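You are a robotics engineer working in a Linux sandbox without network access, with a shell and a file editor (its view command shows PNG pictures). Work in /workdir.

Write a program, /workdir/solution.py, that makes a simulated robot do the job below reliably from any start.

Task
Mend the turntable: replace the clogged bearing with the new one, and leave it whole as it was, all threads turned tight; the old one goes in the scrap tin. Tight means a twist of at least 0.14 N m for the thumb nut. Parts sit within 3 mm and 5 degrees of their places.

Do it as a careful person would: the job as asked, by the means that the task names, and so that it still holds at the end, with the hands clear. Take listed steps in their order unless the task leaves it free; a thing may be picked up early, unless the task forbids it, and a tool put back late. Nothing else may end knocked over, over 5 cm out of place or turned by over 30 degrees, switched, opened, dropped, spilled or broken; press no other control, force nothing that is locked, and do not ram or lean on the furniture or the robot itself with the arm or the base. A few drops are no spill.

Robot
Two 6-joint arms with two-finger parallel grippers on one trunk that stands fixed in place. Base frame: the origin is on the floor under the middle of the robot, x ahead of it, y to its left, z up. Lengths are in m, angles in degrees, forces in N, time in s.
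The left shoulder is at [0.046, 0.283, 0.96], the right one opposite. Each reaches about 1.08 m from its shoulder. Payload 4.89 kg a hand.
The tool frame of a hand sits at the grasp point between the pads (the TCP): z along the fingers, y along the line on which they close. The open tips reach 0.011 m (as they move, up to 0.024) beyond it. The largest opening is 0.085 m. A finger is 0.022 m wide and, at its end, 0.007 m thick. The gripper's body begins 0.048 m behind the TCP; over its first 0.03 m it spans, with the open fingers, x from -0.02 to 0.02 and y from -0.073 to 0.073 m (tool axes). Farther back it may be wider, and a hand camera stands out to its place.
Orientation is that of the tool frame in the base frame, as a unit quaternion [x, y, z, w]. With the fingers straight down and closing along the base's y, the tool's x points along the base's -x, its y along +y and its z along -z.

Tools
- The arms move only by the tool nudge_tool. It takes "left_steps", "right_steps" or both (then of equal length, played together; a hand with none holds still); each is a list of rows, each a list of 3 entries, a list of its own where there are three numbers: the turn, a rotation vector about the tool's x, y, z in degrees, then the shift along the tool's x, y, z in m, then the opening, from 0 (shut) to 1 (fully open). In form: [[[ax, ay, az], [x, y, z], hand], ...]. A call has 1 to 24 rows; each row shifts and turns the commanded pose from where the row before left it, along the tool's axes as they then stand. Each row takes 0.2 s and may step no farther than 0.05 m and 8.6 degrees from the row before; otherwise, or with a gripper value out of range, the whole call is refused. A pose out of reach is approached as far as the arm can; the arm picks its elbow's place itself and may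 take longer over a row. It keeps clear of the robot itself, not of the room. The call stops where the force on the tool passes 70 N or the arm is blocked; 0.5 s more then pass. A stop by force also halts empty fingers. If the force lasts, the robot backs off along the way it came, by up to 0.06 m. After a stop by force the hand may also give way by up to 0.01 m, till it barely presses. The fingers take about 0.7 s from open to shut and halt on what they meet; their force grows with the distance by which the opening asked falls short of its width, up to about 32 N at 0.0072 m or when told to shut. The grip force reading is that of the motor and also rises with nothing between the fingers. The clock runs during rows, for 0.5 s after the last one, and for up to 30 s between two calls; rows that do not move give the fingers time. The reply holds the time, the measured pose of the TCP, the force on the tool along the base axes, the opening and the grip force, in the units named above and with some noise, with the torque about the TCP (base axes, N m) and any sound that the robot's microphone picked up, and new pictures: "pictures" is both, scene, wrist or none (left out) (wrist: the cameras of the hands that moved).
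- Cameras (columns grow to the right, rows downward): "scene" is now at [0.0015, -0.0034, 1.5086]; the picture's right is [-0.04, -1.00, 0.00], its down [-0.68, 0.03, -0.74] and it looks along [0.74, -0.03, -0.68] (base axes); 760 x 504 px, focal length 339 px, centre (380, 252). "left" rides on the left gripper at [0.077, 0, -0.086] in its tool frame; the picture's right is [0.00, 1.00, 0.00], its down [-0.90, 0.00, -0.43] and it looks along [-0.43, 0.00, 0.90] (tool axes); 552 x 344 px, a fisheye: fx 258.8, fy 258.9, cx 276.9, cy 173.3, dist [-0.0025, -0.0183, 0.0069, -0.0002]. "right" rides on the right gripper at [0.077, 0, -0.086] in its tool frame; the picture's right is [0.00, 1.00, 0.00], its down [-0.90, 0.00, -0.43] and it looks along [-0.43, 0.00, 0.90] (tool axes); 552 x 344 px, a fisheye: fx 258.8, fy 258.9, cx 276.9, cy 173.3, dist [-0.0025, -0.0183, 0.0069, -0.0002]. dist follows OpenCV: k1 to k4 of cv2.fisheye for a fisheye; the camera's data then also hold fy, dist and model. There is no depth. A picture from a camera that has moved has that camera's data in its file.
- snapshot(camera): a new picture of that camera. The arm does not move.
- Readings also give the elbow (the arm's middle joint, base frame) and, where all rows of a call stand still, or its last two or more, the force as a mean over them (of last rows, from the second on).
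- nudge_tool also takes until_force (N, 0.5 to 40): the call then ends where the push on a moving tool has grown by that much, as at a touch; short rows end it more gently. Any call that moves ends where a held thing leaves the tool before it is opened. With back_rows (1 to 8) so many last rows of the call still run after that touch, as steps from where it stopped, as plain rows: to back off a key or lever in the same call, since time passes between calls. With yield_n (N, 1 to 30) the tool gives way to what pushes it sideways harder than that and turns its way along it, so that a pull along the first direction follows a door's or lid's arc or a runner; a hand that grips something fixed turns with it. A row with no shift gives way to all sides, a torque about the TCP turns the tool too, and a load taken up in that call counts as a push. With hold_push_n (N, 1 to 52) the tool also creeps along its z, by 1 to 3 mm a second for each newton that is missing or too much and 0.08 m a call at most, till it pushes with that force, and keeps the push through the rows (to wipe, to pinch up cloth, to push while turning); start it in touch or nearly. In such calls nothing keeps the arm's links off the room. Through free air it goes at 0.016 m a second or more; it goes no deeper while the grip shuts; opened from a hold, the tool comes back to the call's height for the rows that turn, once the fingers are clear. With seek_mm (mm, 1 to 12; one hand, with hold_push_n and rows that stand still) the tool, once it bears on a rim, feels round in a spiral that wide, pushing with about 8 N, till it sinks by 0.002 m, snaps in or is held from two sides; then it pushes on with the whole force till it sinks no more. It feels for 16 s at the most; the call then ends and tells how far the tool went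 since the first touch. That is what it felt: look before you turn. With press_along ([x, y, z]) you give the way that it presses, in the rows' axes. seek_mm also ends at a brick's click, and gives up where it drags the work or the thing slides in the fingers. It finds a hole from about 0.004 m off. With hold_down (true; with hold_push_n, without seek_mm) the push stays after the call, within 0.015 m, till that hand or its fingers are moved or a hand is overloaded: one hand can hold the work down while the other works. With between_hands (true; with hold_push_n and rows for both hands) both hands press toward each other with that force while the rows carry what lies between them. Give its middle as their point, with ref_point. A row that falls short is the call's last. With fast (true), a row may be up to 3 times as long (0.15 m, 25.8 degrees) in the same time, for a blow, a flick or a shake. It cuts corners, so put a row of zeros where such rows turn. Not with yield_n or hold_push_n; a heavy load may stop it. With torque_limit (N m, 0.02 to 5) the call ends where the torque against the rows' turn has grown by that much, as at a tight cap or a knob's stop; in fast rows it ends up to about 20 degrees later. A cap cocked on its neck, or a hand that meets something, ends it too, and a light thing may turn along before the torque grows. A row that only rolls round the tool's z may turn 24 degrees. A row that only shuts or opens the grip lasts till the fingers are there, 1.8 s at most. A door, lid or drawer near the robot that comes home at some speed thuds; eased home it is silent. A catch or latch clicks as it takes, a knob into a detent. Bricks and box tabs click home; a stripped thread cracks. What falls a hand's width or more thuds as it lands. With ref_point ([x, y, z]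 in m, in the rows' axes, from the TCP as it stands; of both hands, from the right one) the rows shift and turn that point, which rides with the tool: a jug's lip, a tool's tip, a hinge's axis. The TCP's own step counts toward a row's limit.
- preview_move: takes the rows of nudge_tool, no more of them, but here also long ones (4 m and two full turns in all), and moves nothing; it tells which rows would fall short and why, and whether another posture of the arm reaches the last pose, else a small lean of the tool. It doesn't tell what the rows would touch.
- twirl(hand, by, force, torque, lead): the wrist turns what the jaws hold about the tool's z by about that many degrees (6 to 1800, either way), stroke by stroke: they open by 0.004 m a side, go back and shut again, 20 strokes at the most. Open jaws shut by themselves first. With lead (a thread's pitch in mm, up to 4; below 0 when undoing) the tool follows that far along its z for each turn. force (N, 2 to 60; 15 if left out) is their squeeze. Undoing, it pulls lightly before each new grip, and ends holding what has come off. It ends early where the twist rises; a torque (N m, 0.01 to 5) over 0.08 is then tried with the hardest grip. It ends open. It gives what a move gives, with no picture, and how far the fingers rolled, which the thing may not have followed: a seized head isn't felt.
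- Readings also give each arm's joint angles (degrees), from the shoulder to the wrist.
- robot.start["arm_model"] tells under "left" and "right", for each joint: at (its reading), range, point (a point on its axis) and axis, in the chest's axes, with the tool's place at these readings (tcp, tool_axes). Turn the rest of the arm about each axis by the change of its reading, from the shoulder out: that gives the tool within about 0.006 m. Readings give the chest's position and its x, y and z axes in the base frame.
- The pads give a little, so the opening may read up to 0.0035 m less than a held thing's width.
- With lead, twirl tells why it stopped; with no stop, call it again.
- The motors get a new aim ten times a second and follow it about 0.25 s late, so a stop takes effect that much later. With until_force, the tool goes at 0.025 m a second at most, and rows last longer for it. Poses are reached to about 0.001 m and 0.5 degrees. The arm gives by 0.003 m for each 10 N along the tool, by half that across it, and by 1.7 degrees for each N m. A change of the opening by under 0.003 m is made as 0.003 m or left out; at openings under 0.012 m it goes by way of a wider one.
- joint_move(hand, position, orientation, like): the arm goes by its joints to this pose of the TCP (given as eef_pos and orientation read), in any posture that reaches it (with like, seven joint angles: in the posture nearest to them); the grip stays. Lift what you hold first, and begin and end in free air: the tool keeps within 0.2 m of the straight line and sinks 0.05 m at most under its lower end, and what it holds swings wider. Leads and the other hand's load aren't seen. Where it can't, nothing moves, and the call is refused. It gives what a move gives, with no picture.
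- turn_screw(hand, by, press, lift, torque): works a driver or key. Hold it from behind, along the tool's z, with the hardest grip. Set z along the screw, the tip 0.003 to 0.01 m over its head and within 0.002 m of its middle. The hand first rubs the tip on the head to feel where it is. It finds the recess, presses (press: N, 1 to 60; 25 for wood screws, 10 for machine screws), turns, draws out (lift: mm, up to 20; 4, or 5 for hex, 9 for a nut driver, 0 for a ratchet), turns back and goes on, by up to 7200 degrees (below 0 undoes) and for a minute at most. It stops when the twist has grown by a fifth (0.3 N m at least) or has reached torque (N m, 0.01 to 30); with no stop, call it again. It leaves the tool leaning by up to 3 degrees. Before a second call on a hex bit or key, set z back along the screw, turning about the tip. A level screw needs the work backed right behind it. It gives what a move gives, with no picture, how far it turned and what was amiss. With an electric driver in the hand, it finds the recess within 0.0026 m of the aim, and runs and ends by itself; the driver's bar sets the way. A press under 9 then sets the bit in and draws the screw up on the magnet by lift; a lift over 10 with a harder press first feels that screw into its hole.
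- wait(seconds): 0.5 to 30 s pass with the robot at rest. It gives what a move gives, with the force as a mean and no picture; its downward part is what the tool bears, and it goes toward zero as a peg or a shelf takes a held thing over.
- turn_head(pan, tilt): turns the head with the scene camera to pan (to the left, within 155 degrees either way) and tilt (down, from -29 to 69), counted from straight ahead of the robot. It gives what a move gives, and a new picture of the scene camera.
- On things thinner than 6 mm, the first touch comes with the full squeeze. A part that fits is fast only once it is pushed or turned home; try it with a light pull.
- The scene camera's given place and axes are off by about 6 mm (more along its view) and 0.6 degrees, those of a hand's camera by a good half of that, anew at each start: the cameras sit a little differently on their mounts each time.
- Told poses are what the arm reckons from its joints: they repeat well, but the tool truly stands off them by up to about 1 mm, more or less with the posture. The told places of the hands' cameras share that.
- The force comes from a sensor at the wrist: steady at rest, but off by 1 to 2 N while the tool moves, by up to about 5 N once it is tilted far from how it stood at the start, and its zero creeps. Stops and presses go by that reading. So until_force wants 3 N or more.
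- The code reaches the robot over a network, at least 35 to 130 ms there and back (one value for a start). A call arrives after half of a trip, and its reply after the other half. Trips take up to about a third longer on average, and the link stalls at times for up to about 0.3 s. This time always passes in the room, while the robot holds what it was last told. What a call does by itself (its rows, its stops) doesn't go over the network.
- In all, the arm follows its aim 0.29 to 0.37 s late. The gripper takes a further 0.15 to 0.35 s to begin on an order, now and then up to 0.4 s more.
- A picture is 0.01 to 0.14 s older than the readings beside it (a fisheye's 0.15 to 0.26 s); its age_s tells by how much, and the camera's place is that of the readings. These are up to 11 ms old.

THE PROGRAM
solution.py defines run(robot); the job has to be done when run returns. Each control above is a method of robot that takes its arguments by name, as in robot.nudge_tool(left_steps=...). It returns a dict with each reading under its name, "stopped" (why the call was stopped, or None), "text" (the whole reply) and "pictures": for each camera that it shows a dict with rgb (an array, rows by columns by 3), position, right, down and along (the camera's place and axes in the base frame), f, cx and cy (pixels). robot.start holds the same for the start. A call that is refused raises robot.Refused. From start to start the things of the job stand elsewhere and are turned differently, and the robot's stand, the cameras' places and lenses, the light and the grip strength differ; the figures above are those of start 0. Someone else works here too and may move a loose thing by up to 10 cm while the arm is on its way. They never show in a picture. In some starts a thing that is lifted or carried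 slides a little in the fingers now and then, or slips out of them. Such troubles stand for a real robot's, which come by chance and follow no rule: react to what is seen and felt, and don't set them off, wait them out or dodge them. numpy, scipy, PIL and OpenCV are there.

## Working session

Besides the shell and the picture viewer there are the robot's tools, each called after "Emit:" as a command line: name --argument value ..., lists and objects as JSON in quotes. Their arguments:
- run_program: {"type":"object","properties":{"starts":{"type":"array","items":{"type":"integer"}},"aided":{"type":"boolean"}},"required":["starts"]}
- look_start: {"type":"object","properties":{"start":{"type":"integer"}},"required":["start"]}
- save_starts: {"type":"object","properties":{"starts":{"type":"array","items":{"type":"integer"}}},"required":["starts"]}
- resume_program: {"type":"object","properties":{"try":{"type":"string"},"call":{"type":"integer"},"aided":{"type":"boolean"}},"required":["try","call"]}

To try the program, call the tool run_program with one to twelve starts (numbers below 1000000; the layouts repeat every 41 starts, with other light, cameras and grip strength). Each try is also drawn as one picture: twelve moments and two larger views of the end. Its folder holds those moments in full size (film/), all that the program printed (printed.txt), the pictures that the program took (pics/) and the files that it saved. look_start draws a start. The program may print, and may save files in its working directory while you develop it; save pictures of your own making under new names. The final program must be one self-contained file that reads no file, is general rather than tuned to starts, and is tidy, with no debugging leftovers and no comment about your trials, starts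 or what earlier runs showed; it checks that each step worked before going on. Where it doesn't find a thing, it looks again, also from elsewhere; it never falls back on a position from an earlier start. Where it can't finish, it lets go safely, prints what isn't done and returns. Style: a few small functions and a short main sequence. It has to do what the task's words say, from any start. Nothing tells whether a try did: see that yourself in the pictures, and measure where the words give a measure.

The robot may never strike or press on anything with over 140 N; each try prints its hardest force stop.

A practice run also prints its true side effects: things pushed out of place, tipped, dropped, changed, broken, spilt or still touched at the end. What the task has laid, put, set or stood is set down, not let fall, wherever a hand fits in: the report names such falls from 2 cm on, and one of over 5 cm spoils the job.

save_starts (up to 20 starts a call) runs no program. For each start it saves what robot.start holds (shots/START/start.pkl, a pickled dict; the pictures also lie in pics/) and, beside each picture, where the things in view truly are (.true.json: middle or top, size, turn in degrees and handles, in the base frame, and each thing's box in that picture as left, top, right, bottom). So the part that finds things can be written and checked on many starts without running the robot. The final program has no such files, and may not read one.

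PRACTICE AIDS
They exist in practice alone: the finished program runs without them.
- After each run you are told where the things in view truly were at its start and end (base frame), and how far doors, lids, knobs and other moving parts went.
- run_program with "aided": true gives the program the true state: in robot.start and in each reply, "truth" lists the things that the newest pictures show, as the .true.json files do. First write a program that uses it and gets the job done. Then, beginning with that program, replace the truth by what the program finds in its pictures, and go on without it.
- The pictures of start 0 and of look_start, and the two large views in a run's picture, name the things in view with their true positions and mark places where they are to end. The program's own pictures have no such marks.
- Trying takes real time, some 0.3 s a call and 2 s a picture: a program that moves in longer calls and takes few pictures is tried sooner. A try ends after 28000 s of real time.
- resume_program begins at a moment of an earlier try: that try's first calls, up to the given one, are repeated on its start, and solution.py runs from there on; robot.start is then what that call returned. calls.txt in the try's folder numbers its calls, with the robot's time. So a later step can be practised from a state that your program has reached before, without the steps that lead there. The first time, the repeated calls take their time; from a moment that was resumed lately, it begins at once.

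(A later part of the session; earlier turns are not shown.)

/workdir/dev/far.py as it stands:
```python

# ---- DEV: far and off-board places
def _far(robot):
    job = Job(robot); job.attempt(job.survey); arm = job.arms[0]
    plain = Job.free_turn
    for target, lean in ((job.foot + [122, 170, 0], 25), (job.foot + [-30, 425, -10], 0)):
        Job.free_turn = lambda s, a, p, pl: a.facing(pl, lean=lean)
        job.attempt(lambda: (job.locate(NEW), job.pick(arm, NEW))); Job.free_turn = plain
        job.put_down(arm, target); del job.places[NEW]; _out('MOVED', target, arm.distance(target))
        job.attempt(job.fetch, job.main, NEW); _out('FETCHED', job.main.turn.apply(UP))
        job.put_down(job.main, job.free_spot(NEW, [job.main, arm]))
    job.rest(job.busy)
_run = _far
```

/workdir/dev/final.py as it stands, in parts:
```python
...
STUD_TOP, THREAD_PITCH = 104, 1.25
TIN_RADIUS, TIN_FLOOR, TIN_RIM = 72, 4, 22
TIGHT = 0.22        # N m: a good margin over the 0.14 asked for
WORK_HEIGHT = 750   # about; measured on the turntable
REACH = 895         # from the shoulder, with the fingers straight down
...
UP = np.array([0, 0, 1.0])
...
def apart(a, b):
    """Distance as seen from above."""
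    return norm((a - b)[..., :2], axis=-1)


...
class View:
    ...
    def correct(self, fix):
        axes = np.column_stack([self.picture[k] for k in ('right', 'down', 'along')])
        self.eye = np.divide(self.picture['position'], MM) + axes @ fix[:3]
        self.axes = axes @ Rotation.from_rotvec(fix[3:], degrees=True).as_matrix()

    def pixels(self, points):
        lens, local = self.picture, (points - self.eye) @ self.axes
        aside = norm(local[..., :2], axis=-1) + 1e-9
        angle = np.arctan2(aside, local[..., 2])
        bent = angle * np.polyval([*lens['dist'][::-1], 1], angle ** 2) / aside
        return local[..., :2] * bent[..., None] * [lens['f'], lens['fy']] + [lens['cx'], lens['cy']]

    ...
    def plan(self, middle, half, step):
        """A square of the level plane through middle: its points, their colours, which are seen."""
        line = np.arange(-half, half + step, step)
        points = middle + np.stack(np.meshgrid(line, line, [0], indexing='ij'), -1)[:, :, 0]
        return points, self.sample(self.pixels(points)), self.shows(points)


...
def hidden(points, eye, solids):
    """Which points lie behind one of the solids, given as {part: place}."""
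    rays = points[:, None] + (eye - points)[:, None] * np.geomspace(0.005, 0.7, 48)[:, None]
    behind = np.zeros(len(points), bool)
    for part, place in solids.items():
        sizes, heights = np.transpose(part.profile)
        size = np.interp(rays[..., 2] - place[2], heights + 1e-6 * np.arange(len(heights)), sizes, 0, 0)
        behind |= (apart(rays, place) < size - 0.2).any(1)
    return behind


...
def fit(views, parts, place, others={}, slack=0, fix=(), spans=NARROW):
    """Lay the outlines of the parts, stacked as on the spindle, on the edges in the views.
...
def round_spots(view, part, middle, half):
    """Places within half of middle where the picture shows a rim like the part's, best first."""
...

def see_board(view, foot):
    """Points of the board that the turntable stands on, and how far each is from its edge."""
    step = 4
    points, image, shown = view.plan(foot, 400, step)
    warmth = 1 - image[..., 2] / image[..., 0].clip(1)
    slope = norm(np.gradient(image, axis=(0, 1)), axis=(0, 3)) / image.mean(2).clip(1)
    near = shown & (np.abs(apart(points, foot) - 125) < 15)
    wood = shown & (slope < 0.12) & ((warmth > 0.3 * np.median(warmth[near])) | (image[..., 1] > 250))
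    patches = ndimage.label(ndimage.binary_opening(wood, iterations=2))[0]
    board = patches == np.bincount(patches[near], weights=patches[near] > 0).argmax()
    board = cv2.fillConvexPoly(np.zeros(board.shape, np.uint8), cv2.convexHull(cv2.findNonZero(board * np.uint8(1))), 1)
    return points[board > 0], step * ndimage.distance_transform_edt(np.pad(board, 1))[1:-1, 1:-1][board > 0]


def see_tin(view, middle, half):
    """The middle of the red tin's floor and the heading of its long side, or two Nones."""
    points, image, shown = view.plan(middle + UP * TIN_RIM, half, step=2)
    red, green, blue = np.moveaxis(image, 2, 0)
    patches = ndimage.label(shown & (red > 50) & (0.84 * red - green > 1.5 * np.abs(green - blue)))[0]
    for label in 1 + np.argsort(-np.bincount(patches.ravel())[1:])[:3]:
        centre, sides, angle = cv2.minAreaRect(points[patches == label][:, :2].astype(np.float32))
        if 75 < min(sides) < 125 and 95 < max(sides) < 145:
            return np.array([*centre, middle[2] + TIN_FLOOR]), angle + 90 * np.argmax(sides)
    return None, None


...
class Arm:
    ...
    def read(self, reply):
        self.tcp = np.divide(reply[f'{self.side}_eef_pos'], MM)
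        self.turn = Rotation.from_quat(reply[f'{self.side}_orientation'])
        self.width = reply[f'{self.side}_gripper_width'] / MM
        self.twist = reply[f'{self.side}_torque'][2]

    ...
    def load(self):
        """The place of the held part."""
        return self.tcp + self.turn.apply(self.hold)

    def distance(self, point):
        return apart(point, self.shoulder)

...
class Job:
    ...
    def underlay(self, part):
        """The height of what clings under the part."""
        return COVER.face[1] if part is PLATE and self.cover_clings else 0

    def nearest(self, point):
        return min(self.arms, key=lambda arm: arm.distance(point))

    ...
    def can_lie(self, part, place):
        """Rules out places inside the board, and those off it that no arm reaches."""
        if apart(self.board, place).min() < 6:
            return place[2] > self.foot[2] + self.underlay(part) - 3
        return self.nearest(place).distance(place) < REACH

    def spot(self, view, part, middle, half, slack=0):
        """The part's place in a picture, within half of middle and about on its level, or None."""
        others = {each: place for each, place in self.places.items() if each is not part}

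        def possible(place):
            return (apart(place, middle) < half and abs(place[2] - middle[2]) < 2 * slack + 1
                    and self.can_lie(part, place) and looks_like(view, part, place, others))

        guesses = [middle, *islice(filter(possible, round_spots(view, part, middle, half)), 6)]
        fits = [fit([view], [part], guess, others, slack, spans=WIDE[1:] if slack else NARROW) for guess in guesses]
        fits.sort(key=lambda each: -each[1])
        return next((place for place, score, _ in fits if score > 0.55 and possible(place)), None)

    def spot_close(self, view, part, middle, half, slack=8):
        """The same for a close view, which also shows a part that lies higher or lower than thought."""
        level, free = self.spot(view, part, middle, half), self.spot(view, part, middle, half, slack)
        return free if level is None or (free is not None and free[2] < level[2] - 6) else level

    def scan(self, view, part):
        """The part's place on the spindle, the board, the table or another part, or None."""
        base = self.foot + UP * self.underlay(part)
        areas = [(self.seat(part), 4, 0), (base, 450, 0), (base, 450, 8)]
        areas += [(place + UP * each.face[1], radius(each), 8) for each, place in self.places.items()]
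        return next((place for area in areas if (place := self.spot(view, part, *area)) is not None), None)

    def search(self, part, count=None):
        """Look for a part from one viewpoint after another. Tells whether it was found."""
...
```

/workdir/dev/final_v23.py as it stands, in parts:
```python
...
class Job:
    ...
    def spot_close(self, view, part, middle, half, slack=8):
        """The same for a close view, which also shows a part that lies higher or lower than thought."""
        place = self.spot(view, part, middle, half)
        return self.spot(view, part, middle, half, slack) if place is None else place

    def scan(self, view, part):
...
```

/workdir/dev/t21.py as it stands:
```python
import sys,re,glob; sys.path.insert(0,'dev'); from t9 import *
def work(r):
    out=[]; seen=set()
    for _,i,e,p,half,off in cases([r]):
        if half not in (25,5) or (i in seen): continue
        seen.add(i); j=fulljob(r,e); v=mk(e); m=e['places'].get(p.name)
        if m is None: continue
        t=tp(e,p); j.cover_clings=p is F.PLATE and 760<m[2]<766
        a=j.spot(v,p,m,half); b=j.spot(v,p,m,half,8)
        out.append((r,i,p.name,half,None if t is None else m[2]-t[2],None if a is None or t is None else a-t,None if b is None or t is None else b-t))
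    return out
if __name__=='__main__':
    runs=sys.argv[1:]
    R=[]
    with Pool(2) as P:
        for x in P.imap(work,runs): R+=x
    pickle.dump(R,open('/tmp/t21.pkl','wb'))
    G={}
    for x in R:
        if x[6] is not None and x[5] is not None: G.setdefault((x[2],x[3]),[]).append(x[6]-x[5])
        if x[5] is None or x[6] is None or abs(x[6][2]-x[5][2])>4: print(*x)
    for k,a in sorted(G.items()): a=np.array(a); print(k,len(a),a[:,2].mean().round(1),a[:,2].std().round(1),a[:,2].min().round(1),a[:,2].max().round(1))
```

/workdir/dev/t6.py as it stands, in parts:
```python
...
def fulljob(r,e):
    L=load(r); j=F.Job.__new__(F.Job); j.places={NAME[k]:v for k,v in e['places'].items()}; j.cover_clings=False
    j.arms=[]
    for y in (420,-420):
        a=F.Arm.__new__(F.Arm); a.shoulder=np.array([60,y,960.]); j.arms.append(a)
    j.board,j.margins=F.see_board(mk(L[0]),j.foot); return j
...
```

```bash
cd /workdir && grep -v "None true" runs/025_start0/out.txt | cut -c1-150 | sed -n 4,200p | grep -v "inspect\|foot\|make_safe\|settled"; grep -n -B6 -A3 TROUBLE runs/025_start2/out.txt | cut -c1-200
```

```text
  68.2   search new bearing
  72.8    spot 15 new bearing 450 [734.2 194.7 749.5] err [-0.8 -0.3 -0.5] 0
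  72.8  pick left new bearing
  81.7   spot 16 new bearing 25 [734.4 195.  749.5] err [-0.6  0.  -0.5] 0
  81.7   spot 16 new bearing 25 [733.9 195.2 750. ] err [-1.1  0.2  0. ] 0
  86.0   spot 17 new bearing 5 [735.3 194.5 749.5] err [ 0.3 -0.5 -0.5] 0
  86.0   spot 17 new bearing 5 [734.6 194.8 749.9] err [-0.4 -0.2 -0.1] 0
  91.5   grip [ 8.5 -0.  27.6] w 42.099999999999994
  92.4   hold 18 [ 8.5 -0.  27.6] seen [ 8.9 -0.2 27. ] err [ 0.4 -0.2 -0.5] 0
 100.1  put_down left [936.6 169.8 749.5]
 107.7   lowered -0.2 off [-0.7 -0. ]
 111.5  MOVED [936.6 169.8 749.5] 911.6578922858066
 111.5  search new bearing
 116.2   spot 19 new bearing 450 [934.6 170.1 749.5] err [-1.4  0.1 -0.5] 0
 116.2  park new bearing left
 116.2   pick left new bearing
 125.4    spot 20 new bearing 25 [935.1 169.9 749.5] err [-0.9 -0.1 -0.5] 0
 125.4    spot 20 new bearing 25 [934.7 170.  750.2] err [-1.3 -0.   0.2] 0
 129.8    spot 21 new bearing 5 [935.2 169.5 749.5] err [-0.8 -0.5 -0.5] 0
 129.8    spot 21 new bearing 5 [934.5 169.7 750.4] err [-1.5 -0.3  0.4] 0
 135.4    grip [ 2.2  0.  27.9] w 42.099999999999994
 136.2    hold 22 [ 2.2  0.  27.9] seen [ 3.1 -0.1 26.9] err [ 0.2  0.5 -0.5] 0
 143.9   put_down left [698.6  59.8 749.5]
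 151.9    lowered 0.2 off [-0.5  0.5]
 155.7  pick left new bearing
 162.4   spot 23 new bearing 25 [697.7  60.  749.5] err [-0.3 -0.  -0.5] 0
 162.4   spot 23 new bearing 25 [697.3  60.2 750.1] err [-0.7  0.2  0.1] 0
 166.5   spot 24 new bearing 5 [698.   60.1 749.5] err [-0.   0.1 -0.5] 0
 166.5   spot 24 new bearing 5 [697.1  60.5 751. ] err [-0.9  0.5  1. ] 0
 171.9   grip [-0.1  0.  27.1] w 42.099999999999994
 172.8   hold 25 [-0.1  0.  27.1] seen [ 0.5 -0.1 25.9] err [-0.2 -0.2 -0.5] 0
 180.4  FETCHED [ 0. -0. -1.]
 180.4  put_down left [698.6  59.8 749.5]
 186.9   lowered -0.1 off [ 0.  -0.2]
 190.7  pick left new bearing
 197.1   spot 26 new bearing 25 [698.3  59.4 749.5] err [-0.7 -0.6 -0.5] 0
 197.1   spot 26 new bearing 25 [694.9  61.3 755.2] err [-4.1  1.3  5.2] 0
 201.3   spot 27 new bearing 5 [698.5  59.6 749.5] err [-0.5 -0.4 -0.5] 0
 201.3   spot 27 new bearing 5 [697.8  60.  750.6] err [-1.2 -0.   0.6] 0
 204.7   grip [ 0.  -0.  27.3] w 42.099999999999994
 205.5   hold 28 [ 0.  -0.  27.3] seen [ 0.9 -0.2 25.9] err [-0.5  0.7 -0.5] 0
 213.2  put_down left [784.6 424.8 739.5]
 221.9   lowered -0.1 off [ 0.7 -0.1]
 225.9  MOVED [784.6 424.8 739.5] 724.6220179332598
 225.9  search new bearing
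 230.8   spot 29 new bearing 450 [780.9 417.2 749.5] err [-4.1 -7.8  9.5] 0
 230.8  pick left new bearing
 240.8   spot 30 new bearing 25 [779.  424.7 749.5] err [-6.  -0.3  9.5] 0
 240.8   spot 30 new bearing 25 [779.3 424.8 748.8] err [-5.7 -0.2  8.8] 0
 244.9   TROUBLE the new bearing is not as it was
 252.1  search new bearing
 256.8   spot 33 new bearing 450 [780.8 417.6 749.5] err [-4.2 -7.4  9.5] 0
 256.8  pick left new bearing
 266.6   spot 34 new bearing 25 [779.1 424.5 749.5] err [-5.9 -0.5  9.5] 0
 266.6   spot 34 new bearing 25 [779.8 424.3 747.9] err [-5.2 -0.7  7.9] 0
 270.8   TROUBLE the new bearing is not as it was
 277.9  search new bearing
 283.5   spot 37 new bearing 450 [ 896.  -157.3  749.5] err [ 111.  -582.3    9.5] 0
 283.5  park new bearing left
 283.5   pick right new bearing
 301.6     TROUBLE the fingers did not close on the new bearing
 314.9  search new bearing
 318.7   spot 41 new bearing 450 [779.5 417.  749.5] err [-5.5 -8.   9.5] 0
 318.7  pick left new bearing
 329.1   spot 42 new bearing 25 [779.1 424.8 749.5] err [-5.9 -0.2  9.5] 0
 329.1   spot 42 new bearing 25 [779.8 424.6 748. ] err [-5.2 -0.4  8. ] 0
 338.4    TROUBLE the fingers did not close on the new bearing
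 346.9  search new bearing
 352.5   spot 45 new bearing 450 [780.9 417.3 749.5] err [-4.1 -7.7  9.5] 0
 352.5  pick left new bearing
 362.3   spot 46 new bearing 25 [778.8 424.4 749.5] err [-6.2 -0.6  9.5] 0
 362.3   spot 46 new bearing 25 [786.1 424.5 737.3] err [ 1.1 -0.5 -2.7] 0
 366.9   spot 47 new bearing 5 [784.5 424.5 740.4] err [-0.5 -0.5  0.4] 0
 372.3   grip [-0.4  0.  25.3] w 42.099999999999994
 373.2   hold 48 [-0.4  0.  25.3] seen [-0.7 -0.6 25.5] err [-0.5  0.3  0.4] 0
 380.8  FETCHED [-0. -0. -1.]
 380.8  put_down left [698.6  59.8 749.5]
 389.3   lowered 0.5 off [0.8 0.1]
 396.3  END
26- 134.8    spot 21 new bearing 5 [984.1 220.7 752. ] err [-3.9  0.7  2. ] 0
27- 138.5    settled [-0.5  0. ]
28- 139.9    grip [ 6.4  0.  29.1] w 41.5
29- 140.9    hold 22 [ 6.4  0.  29.1] seen [ 8.5 -0.4 26.5] err [-0.4  0.5 -0.1] 0
30- 148.8   put_down left [744.5 102.7 749.9]
31- 151.5    STOP row 9 (left hand): the held thing left the tool; the commanded p ['heard: thud'] [740.7 104.9 895.5] F [0.7, -0.8, -0.5] T [0.11, 0.1, -0.03] w 0.0
32: 151.5    TROUBLE the new bearing slipped out of the fingers
33- 151.5  make_safe
34- 153.1   inspect
35- 155.8  foot [864.5  50.7 749.9] err [-0.5  0.7 -0.1] None
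```

```bash
cd /workdir && cat > dev/t20.py <<'E'
import sys; sys.path.insert(0,'dev'); from t9 import *
ims=[]
for i,c in ((37,[896,-157.3,749.4]),(37,[785,425,740]),(30,[785,425,740])):
    e=load('025_0')[i]; v=mk(e); c=np.array(c,float); u=v.pixels(c+[0,0,12]); h=int(5*21*259/np.linalg.norm(v.eye-c))
    im=cv2.getRectSubPix(e['pic']['rgb'],(2*h,2*h),tuple(map(float,u)))[::-1,::-1,::-1]
    ims.append(cv2.resize(im,(350,350),interpolation=cv2.INTER_CUBIC))
    j=fulljob('025_0',e); o={k:x for k,x in j.places.items() if k is not F.NEW}
    print(i,F.fit([v],[F.NEW],c,o)[:2],F.fit([v],[F.NEW],np.array([779.,424.7,749.5]),o)[:2], np.linalg.norm(v.eye-c))
cv2.imwrite('/tmp/a.png',np.hstack(ims))
E
python dev/t20.py
```

```text
37 (array([ 896.05, -157.4 ,  749.4 ]), np.float64(0.8076923076923077)) (array([779.84, 423.5 , 749.5 ]), np.float64(0.6239300929364704)) 699.0654945541904
37 (array([784.9 , 424.49, 740.  ]), np.float64(0.7859940885078339)) (array([779.84, 423.5 , 749.5 ]), np.float64(0.6239300929364704)) 393.40959553407885
30 (array([784.9 , 424.33, 740.  ]), np.float64(0.6592195399282944)) (array([778.95, 424.73, 749.5 ]), np.float64(0.5576482968670982)) 193.01341111425856
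```

View /tmp/a.png

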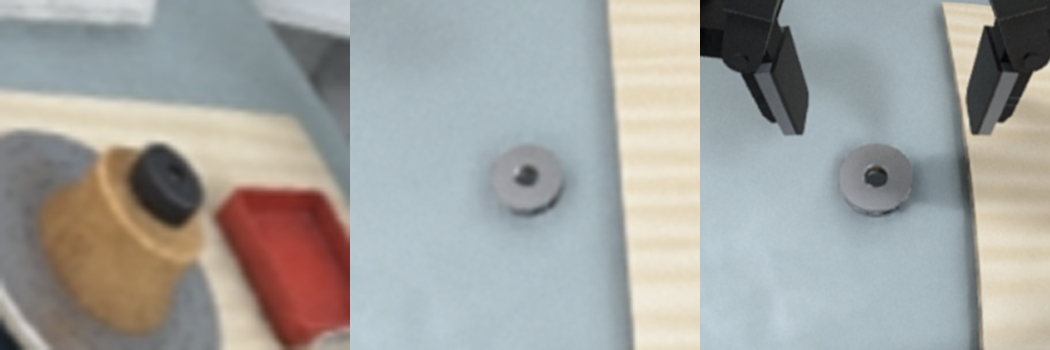

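```bash
cd /workdir && python - <<'E'
s=open('dev/final.py').read()
def rep(a,b):
    global s
    assert s.count(a)==1,a
    s=s.replace(a,b)
rep("np.geomspace(0.005, 0.7, 48)","np.geomspace(0.005, 0.7, 140)")
rep("""        guesses = [middle, *islice(filter(possible, round_spots(view, part, middle, half)), 6)]
""","""        guesses = [middle]
        for drop in {0, slack}:
            guesses += islice(filter(possible, round_spots(view, part, middle - UP * drop, half)), 6)
""")
open('dev/final.py','w').write(s)
E
cat > dev/t22.py <<'E'
import sys; sys.path.insert(0,'dev'); from t9 import *
for r,i in (('025_0',37),('024_5',20),('024_5',40),('024_5',34),('025_0',29)):
    e=load(r)[i]; v=mk(e); j=fulljob(r,e); t0=time.time(); print(r,i,j.scan(v,F.NEW),tp(e,F.NEW),time.time()-t0)
for r,i in (('025_0',30),('025_0',34),('025_0',42),('024_1',30)):
    e=load(r)[i]; v=mk(e); j=fulljob(r,e); t0=time.time(); print(r,i,j.spot_close(v,F.NEW,e['places']['new bearing'],25),tp(e,F.NEW),time.time()-t0)
E
python dev/t22.py; time python dev/t21.py 024_1 025_0 025_5 025_2 $(ls runs/02[13]_*/log.pkl runs/017_*/log.pkl | sed 's/runs.//; s/start//; s/.log.pkl//') | grep -v "new bearing 25 .* [3-7]\.[0-9 ]*\]$"
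```

```text
025_0 37 [778.57 421.46 749.48] [785. 425. 740.] 0.42018651962280273
024_5 20 [934.21 120.59 749.45] [935. 120. 750.] 0.4550013542175293
024_5 40 None [785. 373. 740.] 2.081836700439453
024_5 34 [779.75 344.25 749.45] [785. 373. 740.] 0.4740903377532959
025_0 29 [780.86 417.25 749.48] [785. 425. 740.] 0.39999961853027344
025_0 30 [786.1  424.26 737.67] [785. 425. 740.] 0.3944408893585205
025_0 34 [786.09 424.14 737.69] [785. 425. 740.] 0.4073011875152588
025_0 42 [786.09 424.48 737.66] [785. 425. 740.] 0.4326283931732178
024_1 30 [836.4  525.22 736.46] [835. 525. 740.] 0.6473970413208008
024_1 30 new bearing 25 9.800637580911712 [-6.37 -2.44  9.8 ] [ 1.4   0.22 -3.54]
024_1 31 new bearing 5 9.800637580911712 None None
024_1 34 new bearing 25 9.800637580911712 None [ 1.08  0.06 -2.88]
024_1 35 new bearing 5 -2.8938830159656845 None [-0.31 -0.45  0.24]
025_0 30 new bearing 25 9.477311887080646 [-6.04 -0.28  9.48] [ 1.1  -0.74 -2.33]
025_0 31 new bearing 5 9.477311887080646 None None
025_0 34 new bearing 25 9.477311887080646 [-5.86 -0.46  9.48] [ 1.09 -0.86 -2.31]
025_0 35 new bearing 5 9.477311887080646 None None
025_0 38 new bearing 25 9.477311887080646 None None
025_0 39 new bearing 5 9.477311887080646 None None
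025_0 42 new bearing 25 9.477311887080646 [-5.88 -0.21  9.48] [ 1.09 -0.52 -2.34]
025_0 43 new bearing 5 9.477311887080646 None None
025_0 46 new bearing 25 9.477311887080646 [-6.19 -0.57  9.48] [ 1.1  -0.55 -2.73]
025_0 47 new bearing 5 -2.7294658834840675 None [-0.45 -0.47  0.44]
025_5 31 new bearing 25 9.405729635147054 [-5.98  0.63  9.41] [ 1.08  0.96 -2.09]
025_2 33 new bearing 25 9.924791823505757 [-6.51  0.1   9.92] [ 0.38  0.99 -1.2 ]
017_53 36 new bearing 25 -0.906114171263539 None None
017_55 38 new bearing 5 -0.20665222522347904 None None
021_87 47 ringed plate 5 0.22939612456627856 None None
023_96 50 cork chuck 25 -0.3339447939376896 None None
('clogged bearing', 5) 46 0.6 0.6 -1.1 2.1
('clogged bearing', 25) 46 0.4 0.8 -1.5 2.5
('cork chuck', 5) 68 0.5 0.2 -0.1 0.9
('cork chuck', 25) 68 0.5 0.3 -0.1 1.1
('dust cover', 5) 17 0.4 0.5 -0.3 1.3
('dust cover', 25) 17 0.0 0.8 -1.3 1.5
('new bearing', 5) 55 1.0 0.4 -0.4 2.0
('new bearing', 25) 61 -0.7 4.9 -13.3 6.5
('ringed plate', 5) 72 0.6 0.4 -2.4 1.1
('ringed plate', 25) 73 0.3 0.4 -2.4 0.9
('thumb nut', 5) 68 -0.4 0.3 -1.1 0.6
('thumb nut', 25) 68 0.0 0.8 -1.5 2.0
real	2m37.411s
user	5m1.732s
sys	0m4.181s
```

```bash
cd /workdir && time python dev/t9.py $(ls runs/023_*/log.pkl | sed 's/runs.//; s/start//; s/.log.pkl//') | cut -c1-150; cat dev/final.py dev/hook.py > solution.py
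```

```text
023_100 n=5 T=2.1
   scan 15 left thumb nut None [815. -50. 844.]
023_101 n=1 T=1.8
023_124 n=5 T=1.6
023_125 n=5 T=1.6
023_128 n=5 T=2.1
   scan 15 left clogged bearing [798.72 -30.89 857.44] None
   scan 15 left thumb nut None [815. -50. 844.]
023_129 n=2 T=1.7
023_94 n=2 T=3.6
   scan 30 right dust cover None [912. 197. 750.]
   scan 30 right ringed plate None [931. 325. 750.]
   scan 30 right cork chuck None [890. 127. 750.]
023_96 n=5 T=1.5
023_97 n=5 T=1.5
   scan 15 left clogged bearing [806.43  98.88 842.41] None
023_98 n=5 T=1.7
   scan 15 left clogged bearing [1062.55  114.56  749.85] None
023_99 n=5 T=1.6
   scan 15 left clogged bearing [856.02  97.27 840.5 ] None
real	1m15.008s
user	2m13.911s
sys	0m6.230s
```

```bash
cd /workdir && cat > dev/t23.py <<'E'
import sys,re,glob; sys.path.insert(0,'dev'); from t9 import *
def work(r):
    L=load(r); out=[]; n=0
    for i,e in enumerate(L):
        if not e['tag'].startswith('search') or e['p'][2]<1.0: continue
        p=NAME[e['tag'][7:]]; j=fulljob(r,e); v=mk(e); t=tp(e,F.PLATE); j.cover_clings=t is not None and 760<t[2]<766
        q=j.scan(v,p); t=tp(e,p); n+=1
        if (q is None)!=(t is None) or (q is not None and np.linalg.norm(q-t)>6): out.append(f'\n   scan {i} {e["side"]} {p.name} {q} {t}')
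    b=j.board-j.foot
    return f'{r} n={n} board {b[:,:2].min(0)} {b[:,:2].max(0)}'+''.join(out)
if __name__=='__main__':
    with Pool(2) as P:
        for x in P.imap(work,sys.argv[1:]): print(x,flush=True)
E
time python dev/t23.py $(ls runs/02[13]_*/log.pkl runs/017_*/log.pkl | sed 's/runs.//; s/start//; s/.log.pkl//')
```

```text
017_41 n=1 board [-176. -400.] [144. 364.]
017_42 n=1 board [-176. -368.] [148. 364.]
017_44 n=7 board [-176.08 -380.26] [143.92 363.74]
017_45 n=8 board [-175.98 -399.81] [272.02 400.19]
017_46 n=7 board [-183.98 -391.94] [144.02 364.06]
017_48 n=7 board [-183.35 -376.06] [140.65 371.94]
017_49 n=7 board [-179.84 -371.84] [400.16 400.16]
017_52 n=7 board [-216.11 -400.13] [187.89 399.87]
017_53 n=8 board [-176.06 -372.17] [139.94 367.83]
017_54 n=7 board [-339.85 -399.76] [332.15 400.24]
017_55 n=2 board [-180.1  -364.09] [131.9  359.91]
021_82 n=8 board [-175.83 -363.75] [340.17 400.25]
021_83 n=7 board [-179.89 -367.97] [388.11 400.03]
021_84 n=7 board [-179.88 -356.06] [136.12 367.94]
021_85 n=8 board [-180.26 -367.84] [135.74 360.16]
021_86 n=7 board [-176.18 -372.13] [139.82 363.87]
021_87 n=2 board [-176.09 -368.23] [139.91 363.77]
021_88 n=8 board [-186.76 -373.57] [145.24 370.43]
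021_89 n=7 board [-191.92 -399.66] [196.08 400.34]
021_90 n=7 board [-179.8  -367.56] [140.2  368.44]
021_91 n=7 board [-183.65 -376.11] [140.35 367.89]
021_92 n=1 board [-176. -364.] [148. 368.]
021_93 n=7 board [-183.99 -375.65] [140.01 368.35]
023_100 n=5 board [-175.76 -371.99] [140.24 360.01]
023_101 n=1 board [-208. -384.] [140. 400.]
023_124 n=7 board [-180.19 -360.24] [135.81 363.76]
023_125 n=7 board [-179.73 -364.19] [220.27 399.81]
023_128 n=7 board [-179.81 -399.74] [144.19 364.26]
023_129 n=1 board [-176. -364.] [148. 368.]
023_94 n=1 board [ -60. -100.] [320. 400.]
023_96 n=8 board [-179.88 -376.06] [144.12 367.94]
023_97 n=7 board [-183.72 -371.99] [152.28 384.01]
023_98 n=7 board [-215.75 -399.91] [400.25 400.09]
023_99 n=7 board [-179.66 -375.77] [140.34 364.23]
real	2m2.437s
user	3m45.438s
sys	0m11.464s
```

```bash
cd /workdir && cat > dev/t24.py <<'E'
import re,glob,numpy as np
rows=[]
for f in sorted(glob.glob('runs/0[12][1357]_*/out.txt')):
    foot=None
    for l in open(f):
        m=re.search(r'cal \w+ \[.*?\] \[(.*?)\]',l)
        if m: foot=np.array(m[1].split(),float)
        m=re.search(r'put_down \w+ \[(.*?)\]',l)
        if m and foot is not None:
            p=np.array(m[1].split(),float)-foot
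            rows.append((min(p[0]+185,145-p[0],370-abs(p[1])),f,p.round()))
rows.sort(key=lambda r:r[0])
for r in rows[:14]: print(r)
E
python dev/t24.py; cat > dev/t25.py <<'E'
import sys; sys.path.insert(0,'dev'); from t9 import *
ims=[]
for r in sys.argv[1:]:
    L=load(r); e=L[20]; foot=e['places']['foot']; v=mk(L[0]); v.correct([x for x in L[15:]+L[:15] if x['side']==L[0]['side']][0]['fix'])
    pts,im,sh=v.plan(foot,400,4); b,m=F.see_board(v,foot)
    im=(im*sh[...,None]).astype(np.uint8)[...,::-1].copy()
    ij=np.round((b[m<5,:2]-foot[:2]+400)/4).astype(int); im[ij[:,0],ij[:,1]]=(255,0,255)
    im=cv2.resize(im[::-1,::-1],None,fx=1.5,fy=1.5); cv2.putText(im,r,(3,290),0,0.5,(0,255,0),1); ims.append(im)
while len(ims)%5: ims.append(ims[0]*0)
cv2.imwrite('/tmp/a.png',np.vstack([np.hstack(ims[i:i+5]) for i in range(0,len(ims),5)]))
E
python dev/t25.py 017_45 017_49 017_52 017_54 021_82 021_83 021_89 023_98 023_101 023_125
```

```text
(np.float64(-55.0), 'runs/025_start0/out.txt', array([-30., 425., -10.]))
(np.float64(-55.0), 'runs/025_start1/out.txt', array([-30., 425., -10.]))
(np.float64(-55.0), 'runs/025_start2/out.txt', array([-30., 425., -10.]))
(np.float64(-55.0), 'runs/025_start5/out.txt', array([-30., 425., -10.]))
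(np.float64(21.0), 'runs/017_start54/out.txt', array([-164.,  -52.,    0.]))
(np.float64(23.0), 'runs/025_start0/out.txt', array([122., 170.,   0.]))
(np.float64(23.0), 'runs/025_start1/out.txt', array([122., 170.,   0.]))
(np.float64(23.0), 'runs/025_start2/out.txt', array([122., 170.,   0.]))
(np.float64(23.0), 'runs/025_start5/out.txt', array([122., 170.,   0.]))
(np.float64(29.0), 'runs/023_start94/out.txt', array([116., 324.,   0.]))
(np.float64(29.0), 'runs/023_start99/out.txt', array([-156., -252.,    0.]))
(np.float64(33.0), 'runs/013_start17/out.txt', array([-152., -256.,    0.]))
(np.float64(33.0), 'runs/017_start42/out.txt', array([-152., -256.,    0.]))
(np.float64(33.0), 'runs/017_start45/out.txt', array([112., 296.,   0.]))
```

View /tmp/a.png

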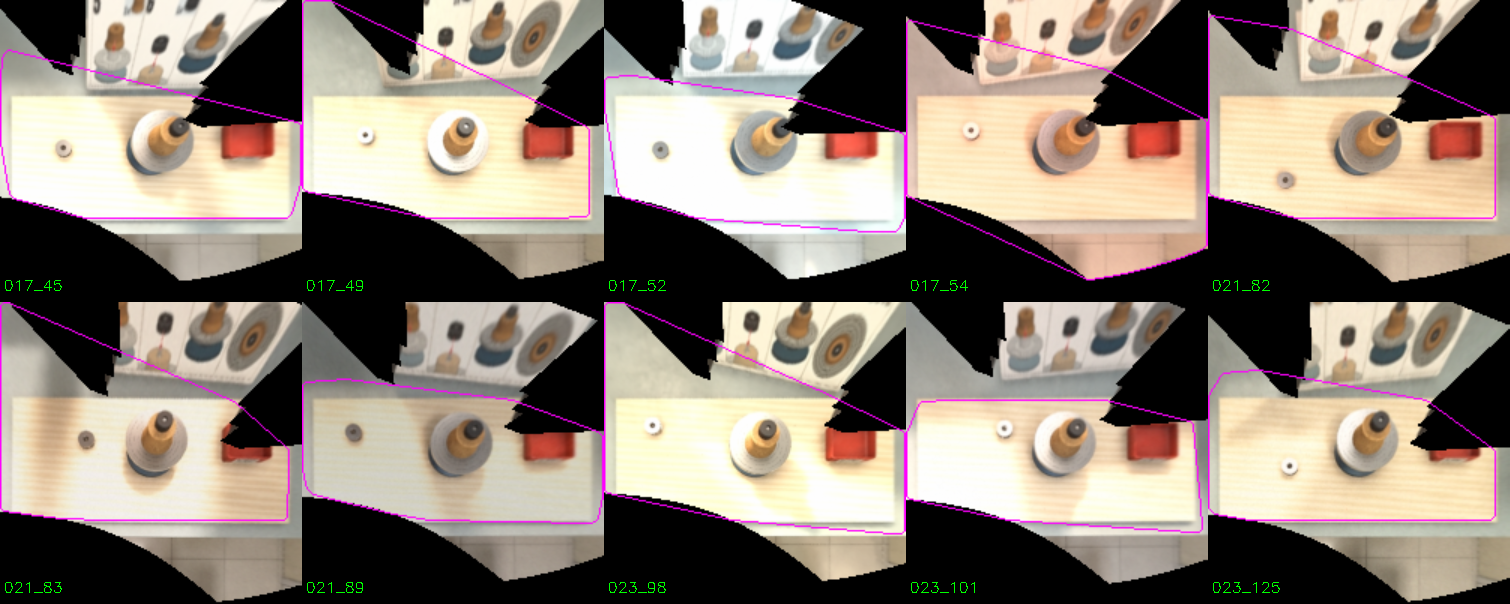

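```bash
cd /workdir && python - <<'E'
s=open('dev/final.py').read()
a=s.index('def see_board'); b=s.index('def see_tin')
s=s[:a]+'''def see_board(view, foot):
    """Points of the pale board that the turntable stands on, and how far each is from its edge."""
    points, image, shown = view.plan(foot, 480, step=4)
    slopes = np.tanh(np.gradient(image[..., 0], 4)) * shown

    def margins(middle, heading):
        axes = Rotation.from_rotvec(UP * heading, degrees=True).as_matrix()[:, :2]
        return (np.divide(BOARD, 2) - np.abs((points - middle) @ axes)).min(2)

    def match(heading):
        inside = margins(foot, heading)
        votes = -fftconvolve(slopes, np.gradient(np.tanh(inside / 4)), 'same', axes=(1, 2)).sum(0) * (inside > 100)
        return votes.max(), heading, points.reshape(-1, 3)[votes.argmax()]

    _, heading, middle = max(map(match, range(-90, 90, 2)))
    inside = margins(middle, heading)
    return points[inside > 0], inside[inside > 0]


'''+s[b:]
s=s.replace("TIN_RADIUS, TIN_FLOOR, TIN_RIM = 72, 4, 22\n","TIN_RADIUS, TIN_FLOOR, TIN_RIM = 72, 4, 22\nBOARD = (330, 740)\n")
open('dev/final.py','w').write(s)
E
cat > dev/t26.py <<'E'
import sys,re,glob; sys.path.insert(0,'dev'); from t9 import *
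def work(r):
  try:
    L=load(r); out=[]; foot=L[16]['places']['foot']; n=0
    for i,e in enumerate(L):
        if e['p'][2]<1.0 or i>15: continue
        v=mk(e); v.correct([x for x in L[15:]+L[:15] if x['side']==e['side']][0]['fix']); t0=time.time()
        b,m=F.see_board(v,foot); b=b-foot
        out.append(f'{i}: {np.r_[b[:,:2].min(0),b[:,:2].max(0)].round()} {time.time()-t0:.1f}s')
    return f'{r} '+' '.join(out)
  except Exception as x: return f'{r} {x!r}'
if __name__=='__main__':
    with Pool(2) as P:
        for x in P.imap(work,sys.argv[1:]): print(x,flush=True)
E
time python dev/t26.py $(ls runs/02[135]_*/log.pkl runs/01[3457]_*/log.pkl | sed 's/runs.//; s/start//; s/.log.pkl//')
```

```text
013_13 0: [-184. -368.  144.  368.] 1.5s
013_17 0: [-184. -368.  144.  368.] 1.5s
013_18 0: [-184. -368.  144.  368.] 1.6s
013_43 0: [-184. -368.  144.  368.] 1.6s
014_0 0: [-184. -368.  144.  368.] 1.6s
014_1 0: [-184. -368.  144.  368.] 1.6s
014_10 0: [-184. -368.  144.  368.] 1.6s
014_11 0: [-180. -368.  148.  368.] 1.6s
014_12 0: [-184. -368.  144.  368.] 1.6s
014_14 0: [-184. -368.  144.  368.] 1.6s
014_16 0: [-184. -368.  144.  368.] 1.6s
014_3 0: [-184. -368.  144.  368.] 1.6s
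014_4 0: [-184. -368.  144.  368.] 1.7s
014_5 0: [-184. -368.  144.  368.] 1.6s
014_7 0: [-184. -368.  144.  368.] 1.6s
015_15 0: [-184. -368.  144.  368.] 1.6s 15: [-184. -368.  144.  368.] 1.7s
015_16 0: [-184. -368.  144.  368.] 1.6s 15: [-184. -368.  144.  368.] 1.4s
015_4 0: [-184. -368.  144.  368.] 1.5s 15: [-184. -368.  144.  368.] 1.3s
015_5 0: [-180. -376.  148.  360.] 1.4s 15: [-184. -368.  144.  368.] 1.4s
017_41 0: [-184. -368.  144.  368.] 1.4s 15: [-184. -368.  144.  368.] 1.3s
017_42 0: [-184. -368.  144.  368.] 1.3s 15: [-184. -368.  144.  368.] 1.3s
017_44 0: [-184. -368.  144.  368.] 1.3s 15: [-184. -368.  144.  368.] 1.5s
017_45 0: [-184. -368.  144.  368.] 1.3s 15: [-184. -368.  144.  368.] 1.5s
017_46 0: [-184. -368.  144.  368.] 1.6s 15: [-184. -368.  144.  368.] 1.7s
017_48 0: [-184. -368.  144.  368.] 1.5s 15: [-184. -368.  144.  368.] 1.5s
017_49 0: [-184. -368.  144.  368.] 1.6s 15: [-184. -368.  144.  368.] 1.6s
017_52 0: [-184. -368.  144.  368.] 1.6s 15: [-184. -368.  144.  368.] 1.5s
017_53 0: [-184. -368.  144.  368.] 1.7s 15: [-184. -368.  144.  368.] 1.4s
017_54 0: [-180. -368.  148.  368.] 1.5s 15: [-184. -368.  144.  368.] 1.3s
017_55 0: [-184. -368.  144.  368.] 1.4s 15: [-184. -368.  144.  368.] 1.4s
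021_82 0: [-184. -368.  144.  368.] 1.3s 15: [-184. -368.  144.  368.] 1.4s
021_83 0: [-184. -368.  144.  368.] 1.6s 15: [-184. -368.  144.  368.] 1.6s
021_84 0: [-184. -368.  144.  368.] 1.5s 15: [-184. -368.  144.  368.] 1.4s
021_85 0: [-184. -368.  144.  368.] 1.6s 15: [-184. -368.  144.  368.] 1.6s
021_86 0: [-184. -368.  144.  368.] 1.5s 15: [-184. -368.  144.  368.] 1.6s
021_87 0: [-184. -368.  144.  368.] 1.6s 15: [-184. -368.  144.  368.] 1.6s
021_88 0: [-184. -368.  144.  368.] 1.5s 15: [-184. -368.  144.  368.] 1.6s
021_89 0: [-184. -368.  144.  368.] 1.5s 15: [-184. -368.  144.  368.] 1.5s
021_90 0: [-184. -368.  144.  368.] 1.6s 15: [-184. -368.  144.  368.] 1.5s
021_91 0: [-184. -368.  144.  368.] 1.5s 15: [-184. -368.  144.  368.] 1.6s
021_92 0: [-184. -368.  144.  368.] 1.5s 15: [-184. -368.  144.  368.] 1.6s
021_93 0: [-180. -368.  148.  368.] 1.6s 15: [-180. -368.  148.  368.] 1.5s
023_100 0: [-184. -368.  144.  368.] 1.6s 15: [-184. -368.  144.  368.] 1.5s
023_101 0: [-184. -368.  144.  368.] 1.6s 15: [-184. -368.  144.  368.] 1.5s
023_124 0: [-184. -368.  144.  368.] 1.6s 15: [-184. -368.  144.  368.] 1.6s
023_125 0: [-184. -368.  144.  368.] 1.6s 15: [-184. -368.  144.  368.] 1.6s
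023_128 0: [-184. -368.  144.  368.] 1.6s 15: [-184. -368.  144.  368.] 1.5s
023_129 0: [-184. -368.  144.  368.] 1.7s 15: [-184. -368.  144.  368.] 1.6s
023_94 0: [-180. -368.  148.  368.] 1.7s 15: [-180. -368.  148.  368.] 1.6s
023_96 0: [-184. -368.  144.  368.] 1.6s 15: [-184. -368.  144.  368.] 1.6s
023_97 0: [-184. -368.  144.  368.] 1.6s 15: [-184. -368.  144.  368.] 1.7s
023_98 0: [-184. -368.  144.  368.] 1.6s 15: [-184. -368.  144.  368.] 1.6s
023_99 0: [-184. -368.  144.  368.] 1.6s 15: [-184. -368.  144.  368.] 1.6s
025_0 0: [-184. -368.  144.  368.] 1.5s 15: [-184. -368.  144.  368.] 1.5s
025_1 0: [-184. -368.  144.  368.] 1.6s 15: [-184. -368.  144.  368.] 1.6s
025_2 0: [-184. -368.  144.  368.] 1.5s 15: [-184. -368.  144.  368.] 1.5s
025_5 0: [-184. -368.  144.  368.] 1.6s 15: [-184. -368.  144.  368.] 1.6s
real	1m18.298s
user	1m47.392s
sys	0m45.954s
```

```bash
cd /workdir && python - <<'E'
s=open('dev/final.py').read()
def rep(a,b):
    global s
    assert s.count(a)==1,a
    s=s.replace(a,b)
rep("""        level, free = self.spot(view, part, middle, half), self.spot(view, part, middle, half, slack)
        return free if level is None or (free is not None and free[2] < level[2] - 6) else level
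""","""        place = self.spot(view, part, middle, half)
        return self.spot(view, part, middle, half, slack) if place is None else place
""")
rep('''        """Rules out places inside the board, and those off it that no arm reaches."""
        if apart(self.board, place).min() < 6:
            return place[2] > self.foot[2] + self.underlay(part) - 3
        return self.nearest(place).distance(place) < REACH
''','''        """Whether the place is on the board or over it, or else lower down beside it and in reach."""
        lower = place[2] < self.foot[2] + self.underlay(part) - 3
        if apart(self.board, place).min() < 6:
            return not lower
        return lower and self.nearest(place).distance(place) < REACH
''')
open('dev/final.py','w').write(s)
E
python dev/t22.py;  python dev/t23.py $(ls runs/023_*/log.pkl runs/025_*/log.pkl | sed 's/runs.//; s/start//; s/.log.pkl//') | cut -c1-110; cat dev/final.py dev/hook.py dev/far.py > solution.py
```

```text
025_0 37 None [785. 425. 740.] 1.6898746490478516
024_5 20 [934.21 120.59 749.45] [935. 120. 750.] 0.4538559913635254
024_5 40 None [785. 373. 740.] 2.0736465454101562
024_5 34 None [785. 373. 740.] 2.0271167755126953
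025_0 29 [ 863.49 -335.44  749.48] [785. 425. 740.] 0.40871477127075195
025_0 30 [786.1  424.26 737.67] [785. 425. 740.] 0.2689669132232666
025_0 34 [786.09 424.14 737.69] [785. 425. 740.] 0.30202174186706543
025_0 42 [786.09 424.48 737.66] [785. 425. 740.] 0.3018176555633545
024_1 30 [836.39 525.21 736.46] [835. 525. 740.] 0.30360984802246094
023_100 n=5 board [-179.76 -371.99] [148.24 364.01]
023_101 n=1 board [-180. -372.] [148. 364.]
023_124 n=7 board [-184.19 -368.24] [143.81 367.76]
023_125 n=7 board [-179.73 -372.19] [148.27 363.81]
023_128 n=7 board [-183.81 -367.74] [144.19 368.26]
023_129 n=1 board [-176. -368.] [152. 368.]
023_94 n=1 board [-180. -368.] [148. 368.]
023_96 n=8 board [-179.88 -368.06] [148.12 367.94]
023_97 n=7 board [-187.72 -363.99] [140.28 372.01]
023_98 n=7 board [-183.75 -371.91] [144.25 364.09]
023_99 n=7 board [-183.66 -367.77] [144.34 368.23]
025_0 n=7 board [-180. -372.] [148. 364.]
   scan 29 left new bearing [ 863.49 -335.44  749.48] [785. 425. 740.]
   scan 33 left new bearing [ 864.86 -335.01  749.48] [785. 425. 740.]
   scan 37 left new bearing None [785. 425. 740.]
   scan 41 left new bearing None [785. 425. 740.]
   scan 45 left new bearing [ 863.44 -335.14  749.48] [785. 425. 740.]
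025_1 n=3 board [-188. -360.] [140. 376.]
   scan 29 left new bearing None [835. 525. 740.]
025_2 n=5 board [-184. -368.] [144. 368.]
   scan 31 left new bearing None [835. 475. 740.]
   scan 32 left new bearing [838.96 478.54 733.46] [835. 475. 740.]
025_5 n=4 board [-180. -376.] [148. 360.]
   scan 19 right new bearing None [937. 118. 750.]
   scan 30 right new bearing [779.25 359.58 740.46] [784. 373. 740.]
```

Emit:
run_program --starts '[0,2,5]' --aided true

```text
start 0: the program ran to its end; ended at 273 s after 170 calls; force stops 0; side effects: none; picture: runs/026_start0/film.png
truly, at the start (base frame, m): new bearing middle [0.735, 0.195, 0.756], turned -139.0 degrees; ringed plate middle [0.815, 0.0, 0.81], turned -90.0 degrees; cork chuck middle [0.815, 0.0, 0.822], turned -90.0 degrees; thumb nut middle [0.815, 0.0, 0.851], turned -90.0 degrees; scrap tin top [0.835, -0.24, 0.754], turned -90.0 degrees
truly, at the end (base frame, m): new bearing middle [0.699, 0.06, 0.756], turned -150.0 degrees; ringed plate middle [0.815, 0.0, 0.81], turned -90.0 degrees; cork chuck middle [0.815, 0.0, 0.822], turned -90.0 degrees; thumb nut middle [0.815, 0.0, 0.851], turned -90.0 degrees; scrap tin top [0.835, -0.24, 0.754], turned -90.0 degrees; scrap tin middle [0.835, -0.24, 0.762], turned -90.0 degrees

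start 2: the program ran to its end; ended at 336 s after 204 calls; force stops 0; side effects: none; picture: runs/026_start2/film.png
truly, at the start (base frame, m): new bearing middle [0.824, 0.232, 0.756], turned -21.0 degrees; ringed plate middle [0.865, 0.05, 0.81], turned -90.0 degrees; cork chuck middle [0.865, 0.05, 0.822], turned -90.0 degrees; thumb nut middle [0.865, 0.05, 0.851], turned -90.0 degrees; scrap tin top [0.885, -0.19, 0.754], turned -90.0 degrees
truly, at the end (base frame, m): new bearing middle [0.787, 0.277, 0.756], turned -26.0 degrees; ringed plate middle [0.865, 0.05, 0.81], turned -90.0 degrees; cork chuck middle [0.865, 0.05, 0.822], turned -90.0 degrees; thumb nut middle [0.865, 0.05, 0.851], turned -90.0 degrees; scrap tin top [0.885, -0.19, 0.754], turned -90.0 degrees; turntable foot middle [0.865, 0.05, 0.802], turned -90.0 degrees; repair ware board middle [0.845, 0.05, 0.745], turned -90.0 degrees; turntable leaflet middle [1.149, 0.054, 0.873], turned -83.0 degrees; scrap tin middle [0.885, -0.19, 0.762], turned -90.0 degrees
Trouble: the new bearing slipped out of the fingers.
n.py", line 612, in carry
    self.travel(arm, place - turn.apply(arm.hold), turn)
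    ~~~~~~~~~~~^^^^^^^^^^^^^^^^^^^^^^^^^^^^^^^^^^^^^^^^^
  File "solution.py", line 420, in travel
    arm.move(np.r_[target[:2], max(target[2], min(arm.tcp[2], WORK_HEIGHT + 175))], turn)
    ~~~~~~~~^^^^^^^^^^^^^^^^^^^^^^^^^^^^^^^^^^^^^^^^^^^^^^^^^^^^^^^^^^^^^^^^^^^^^^^^^^^^^
  File "solution.py", line 321, in move
    return self.play(rows + ([] if stops else [STILL]), **stops)
           ~~~~~~~~~^^^^^^^^^^^^^^^^^^^^^^^^^^^^^^^^^^^^^^^^^^^^
  File "solution.py", line 307, in play
    raise Trouble(f'the {part.name} slipped out of the fingers')
<run_path>.Trouble: the new bearing slipped out of the fingers

start 5: the program ran to its end; ended at 454 s after 269 calls; force stops 0; side effects: none; picture: runs/026_start5/film.png
truly, at the start (base frame, m): new bearing middle [0.741, 0.119, 0.756], turned -53.0 degrees; ringed plate middle [0.815, -0.05, 0.81], turned -90.0 degrees; cork chuck middle [0.815, -0.05, 0.822], turned -90.0 degrees; thumb nut middle [0.815, -0.05, 0.851], turned -90.0 degrees; scrap tin top [0.835, -0.29, 0.754], turned -90.0 degrees; scrap tin middle [0.835, -0.29, 0.762], turned -90.0 degrees
truly, at the end (base frame, m): new bearing middle [0.699, -0.111, 0.756], turned -70.0 degrees; ringed plate middle [0.815, -0.05, 0.81], turned -90.0 degrees; cork chuck middle [0.815, -0.05, 0.822], turned -90.0 degrees; thumb nut middle [0.815, -0.05, 0.851], turned -90.0 degrees; scrap tin top [0.835, -0.29, 0.754], turned -90.0 degrees; scrap tin middle [0.835, -0.29, 0.762], turned -90.0 degrees
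Trouble: the new bearing is not as it was.
Trouble: the new bearing is not as it was.
Trouble: the new bearing was not found.
```

```bash
cd /workdir && python - <<'E'
s=open('dev/final.py').read()
def rep(a,b):
    global s
    assert s.count(a)==1,a
    s=s.replace(a,b)
rep("""        guesses = [middle]
        for drop in {0, slack}:
            guesses += islice(filter(possible, round_spots(view, part, middle - UP * drop, half)), 6)
""","""        guesses = [middle, *islice(filter(possible, round_spots(view, part, middle, half)), 6)]
""")
rep("BOARD = (330, 740)\n","BOARD_SIDES, BOARD_HEIGHT = (330, 740), 10\n")
rep("np.divide(BOARD, 2)","np.divide(BOARD_SIDES, 2)")
rep("(base, 450, 0), (base, 450, 8)]","(base, 450, 0), (base - UP * BOARD_HEIGHT, 550, 0), (base, 450, 8)]")
open('dev/final.py','w').write(s)
E
python dev/t22.py;  python dev/t23.py $(ls runs/026_*/log.pkl runs/025_*/log.pkl | sed 's/runs.//; s/start//; s/.log.pkl//') | cut -c1-110
cat > dev/t20.py <<'E'
import sys; sys.path.insert(0,'dev'); from t9 import *
ims=[]
for i,c in ((29,[863.5,-335.4,749.4]),(33,[864.9,-335,749.4])):
    e=load('025_0')[i]; v=mk(e); c=np.array(c,float); u=v.pixels(c+[0,0,12]); h=int(5*21*259/np.linalg.norm(v.eye-c))
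    im=cv2.getRectSubPix(e['pic']['rgb'],(2*h,2*h),tuple(map(float,u)))[::-1,::-1,::-1]
    ims.append(cv2.resize(im,(350,350),interpolation=cv2.INTER_CUBIC))
    j=fulljob('025_0',e); o={k:x for k,x in j.places.items() if k is not F.NEW}
    print(i,F.fit([v],[F.NEW],c,o)[:2], np.linalg.norm(v.eye-c))
cv2.imwrite('/tmp/a.png',np.hstack(ims))
E
python dev/t20.py
```

```text
025_0 37 [785.17 424.53 739.48] [785. 425. 740.] 0.6882591247558594
024_5 20 [934.21 120.59 749.45] [935. 120. 750.] 0.31972193717956543
024_5 40 None [785. 373. 740.] 1.4427344799041748
024_5 34 [785.08 374.96 739.45] [785. 373. 740.] 0.7167770862579346
025_0 29 [ 863.49 -335.44  749.48] [785. 425. 740.] 0.30116844177246094
025_0 30 None [785. 425. 740.] 0.06942367553710938
025_0 34 None [785. 425. 740.] 0.07331538200378418
025_0 42 None [785. 425. 740.] 0.07020831108093262
024_1 30 None [835. 525. 740.] 0.06988191604614258
025_0 n=7 board [-180. -372.] [148. 364.]
   scan 29 left new bearing [ 863.49 -335.44  749.48] [785. 425. 740.]
   scan 33 left new bearing [ 864.86 -335.01  749.48] [785. 425. 740.]
   scan 45 left new bearing [ 863.44 -335.14  749.48] [785. 425. 740.]
025_1 n=3 board [-188. -360.] [140. 376.]
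025_2 n=5 board [-184. -368.] [144. 368.]
025_5 n=4 board [-180. -376.] [148. 360.]
   scan 19 right new bearing None [937. 118. 750.]
026_0 n=3 board [-180. -372.] [148. 364.]
026_2 n=6 board [-184. -368.] [144. 368.]
026_5 n=15 board [-180. -376.] [148. 360.]
   scan 19 right new bearing None [937. 119. 750.]
   scan 31 right new bearing [ 840.32 -109.41  773.31] [785. 373. 740.]
   scan 35 right new bearing [773.92 -89.45 793.8 ] [785. 373. 740.]
   scan 38 right new bearing None [785. 373. 740.]
   scan 39 right new bearing None [785. 373. 740.]
   scan 45 right new bearing None [785. 373. 740.]
29 (array([ 863.46, -335.55,  749.4 ]), np.float64(0.5645256175526551)) 646.6728267682547
33 (array([ 864.87, -335.26,  749.4 ]), np.float64(0.590970229061151)) 646.8809941080269
```

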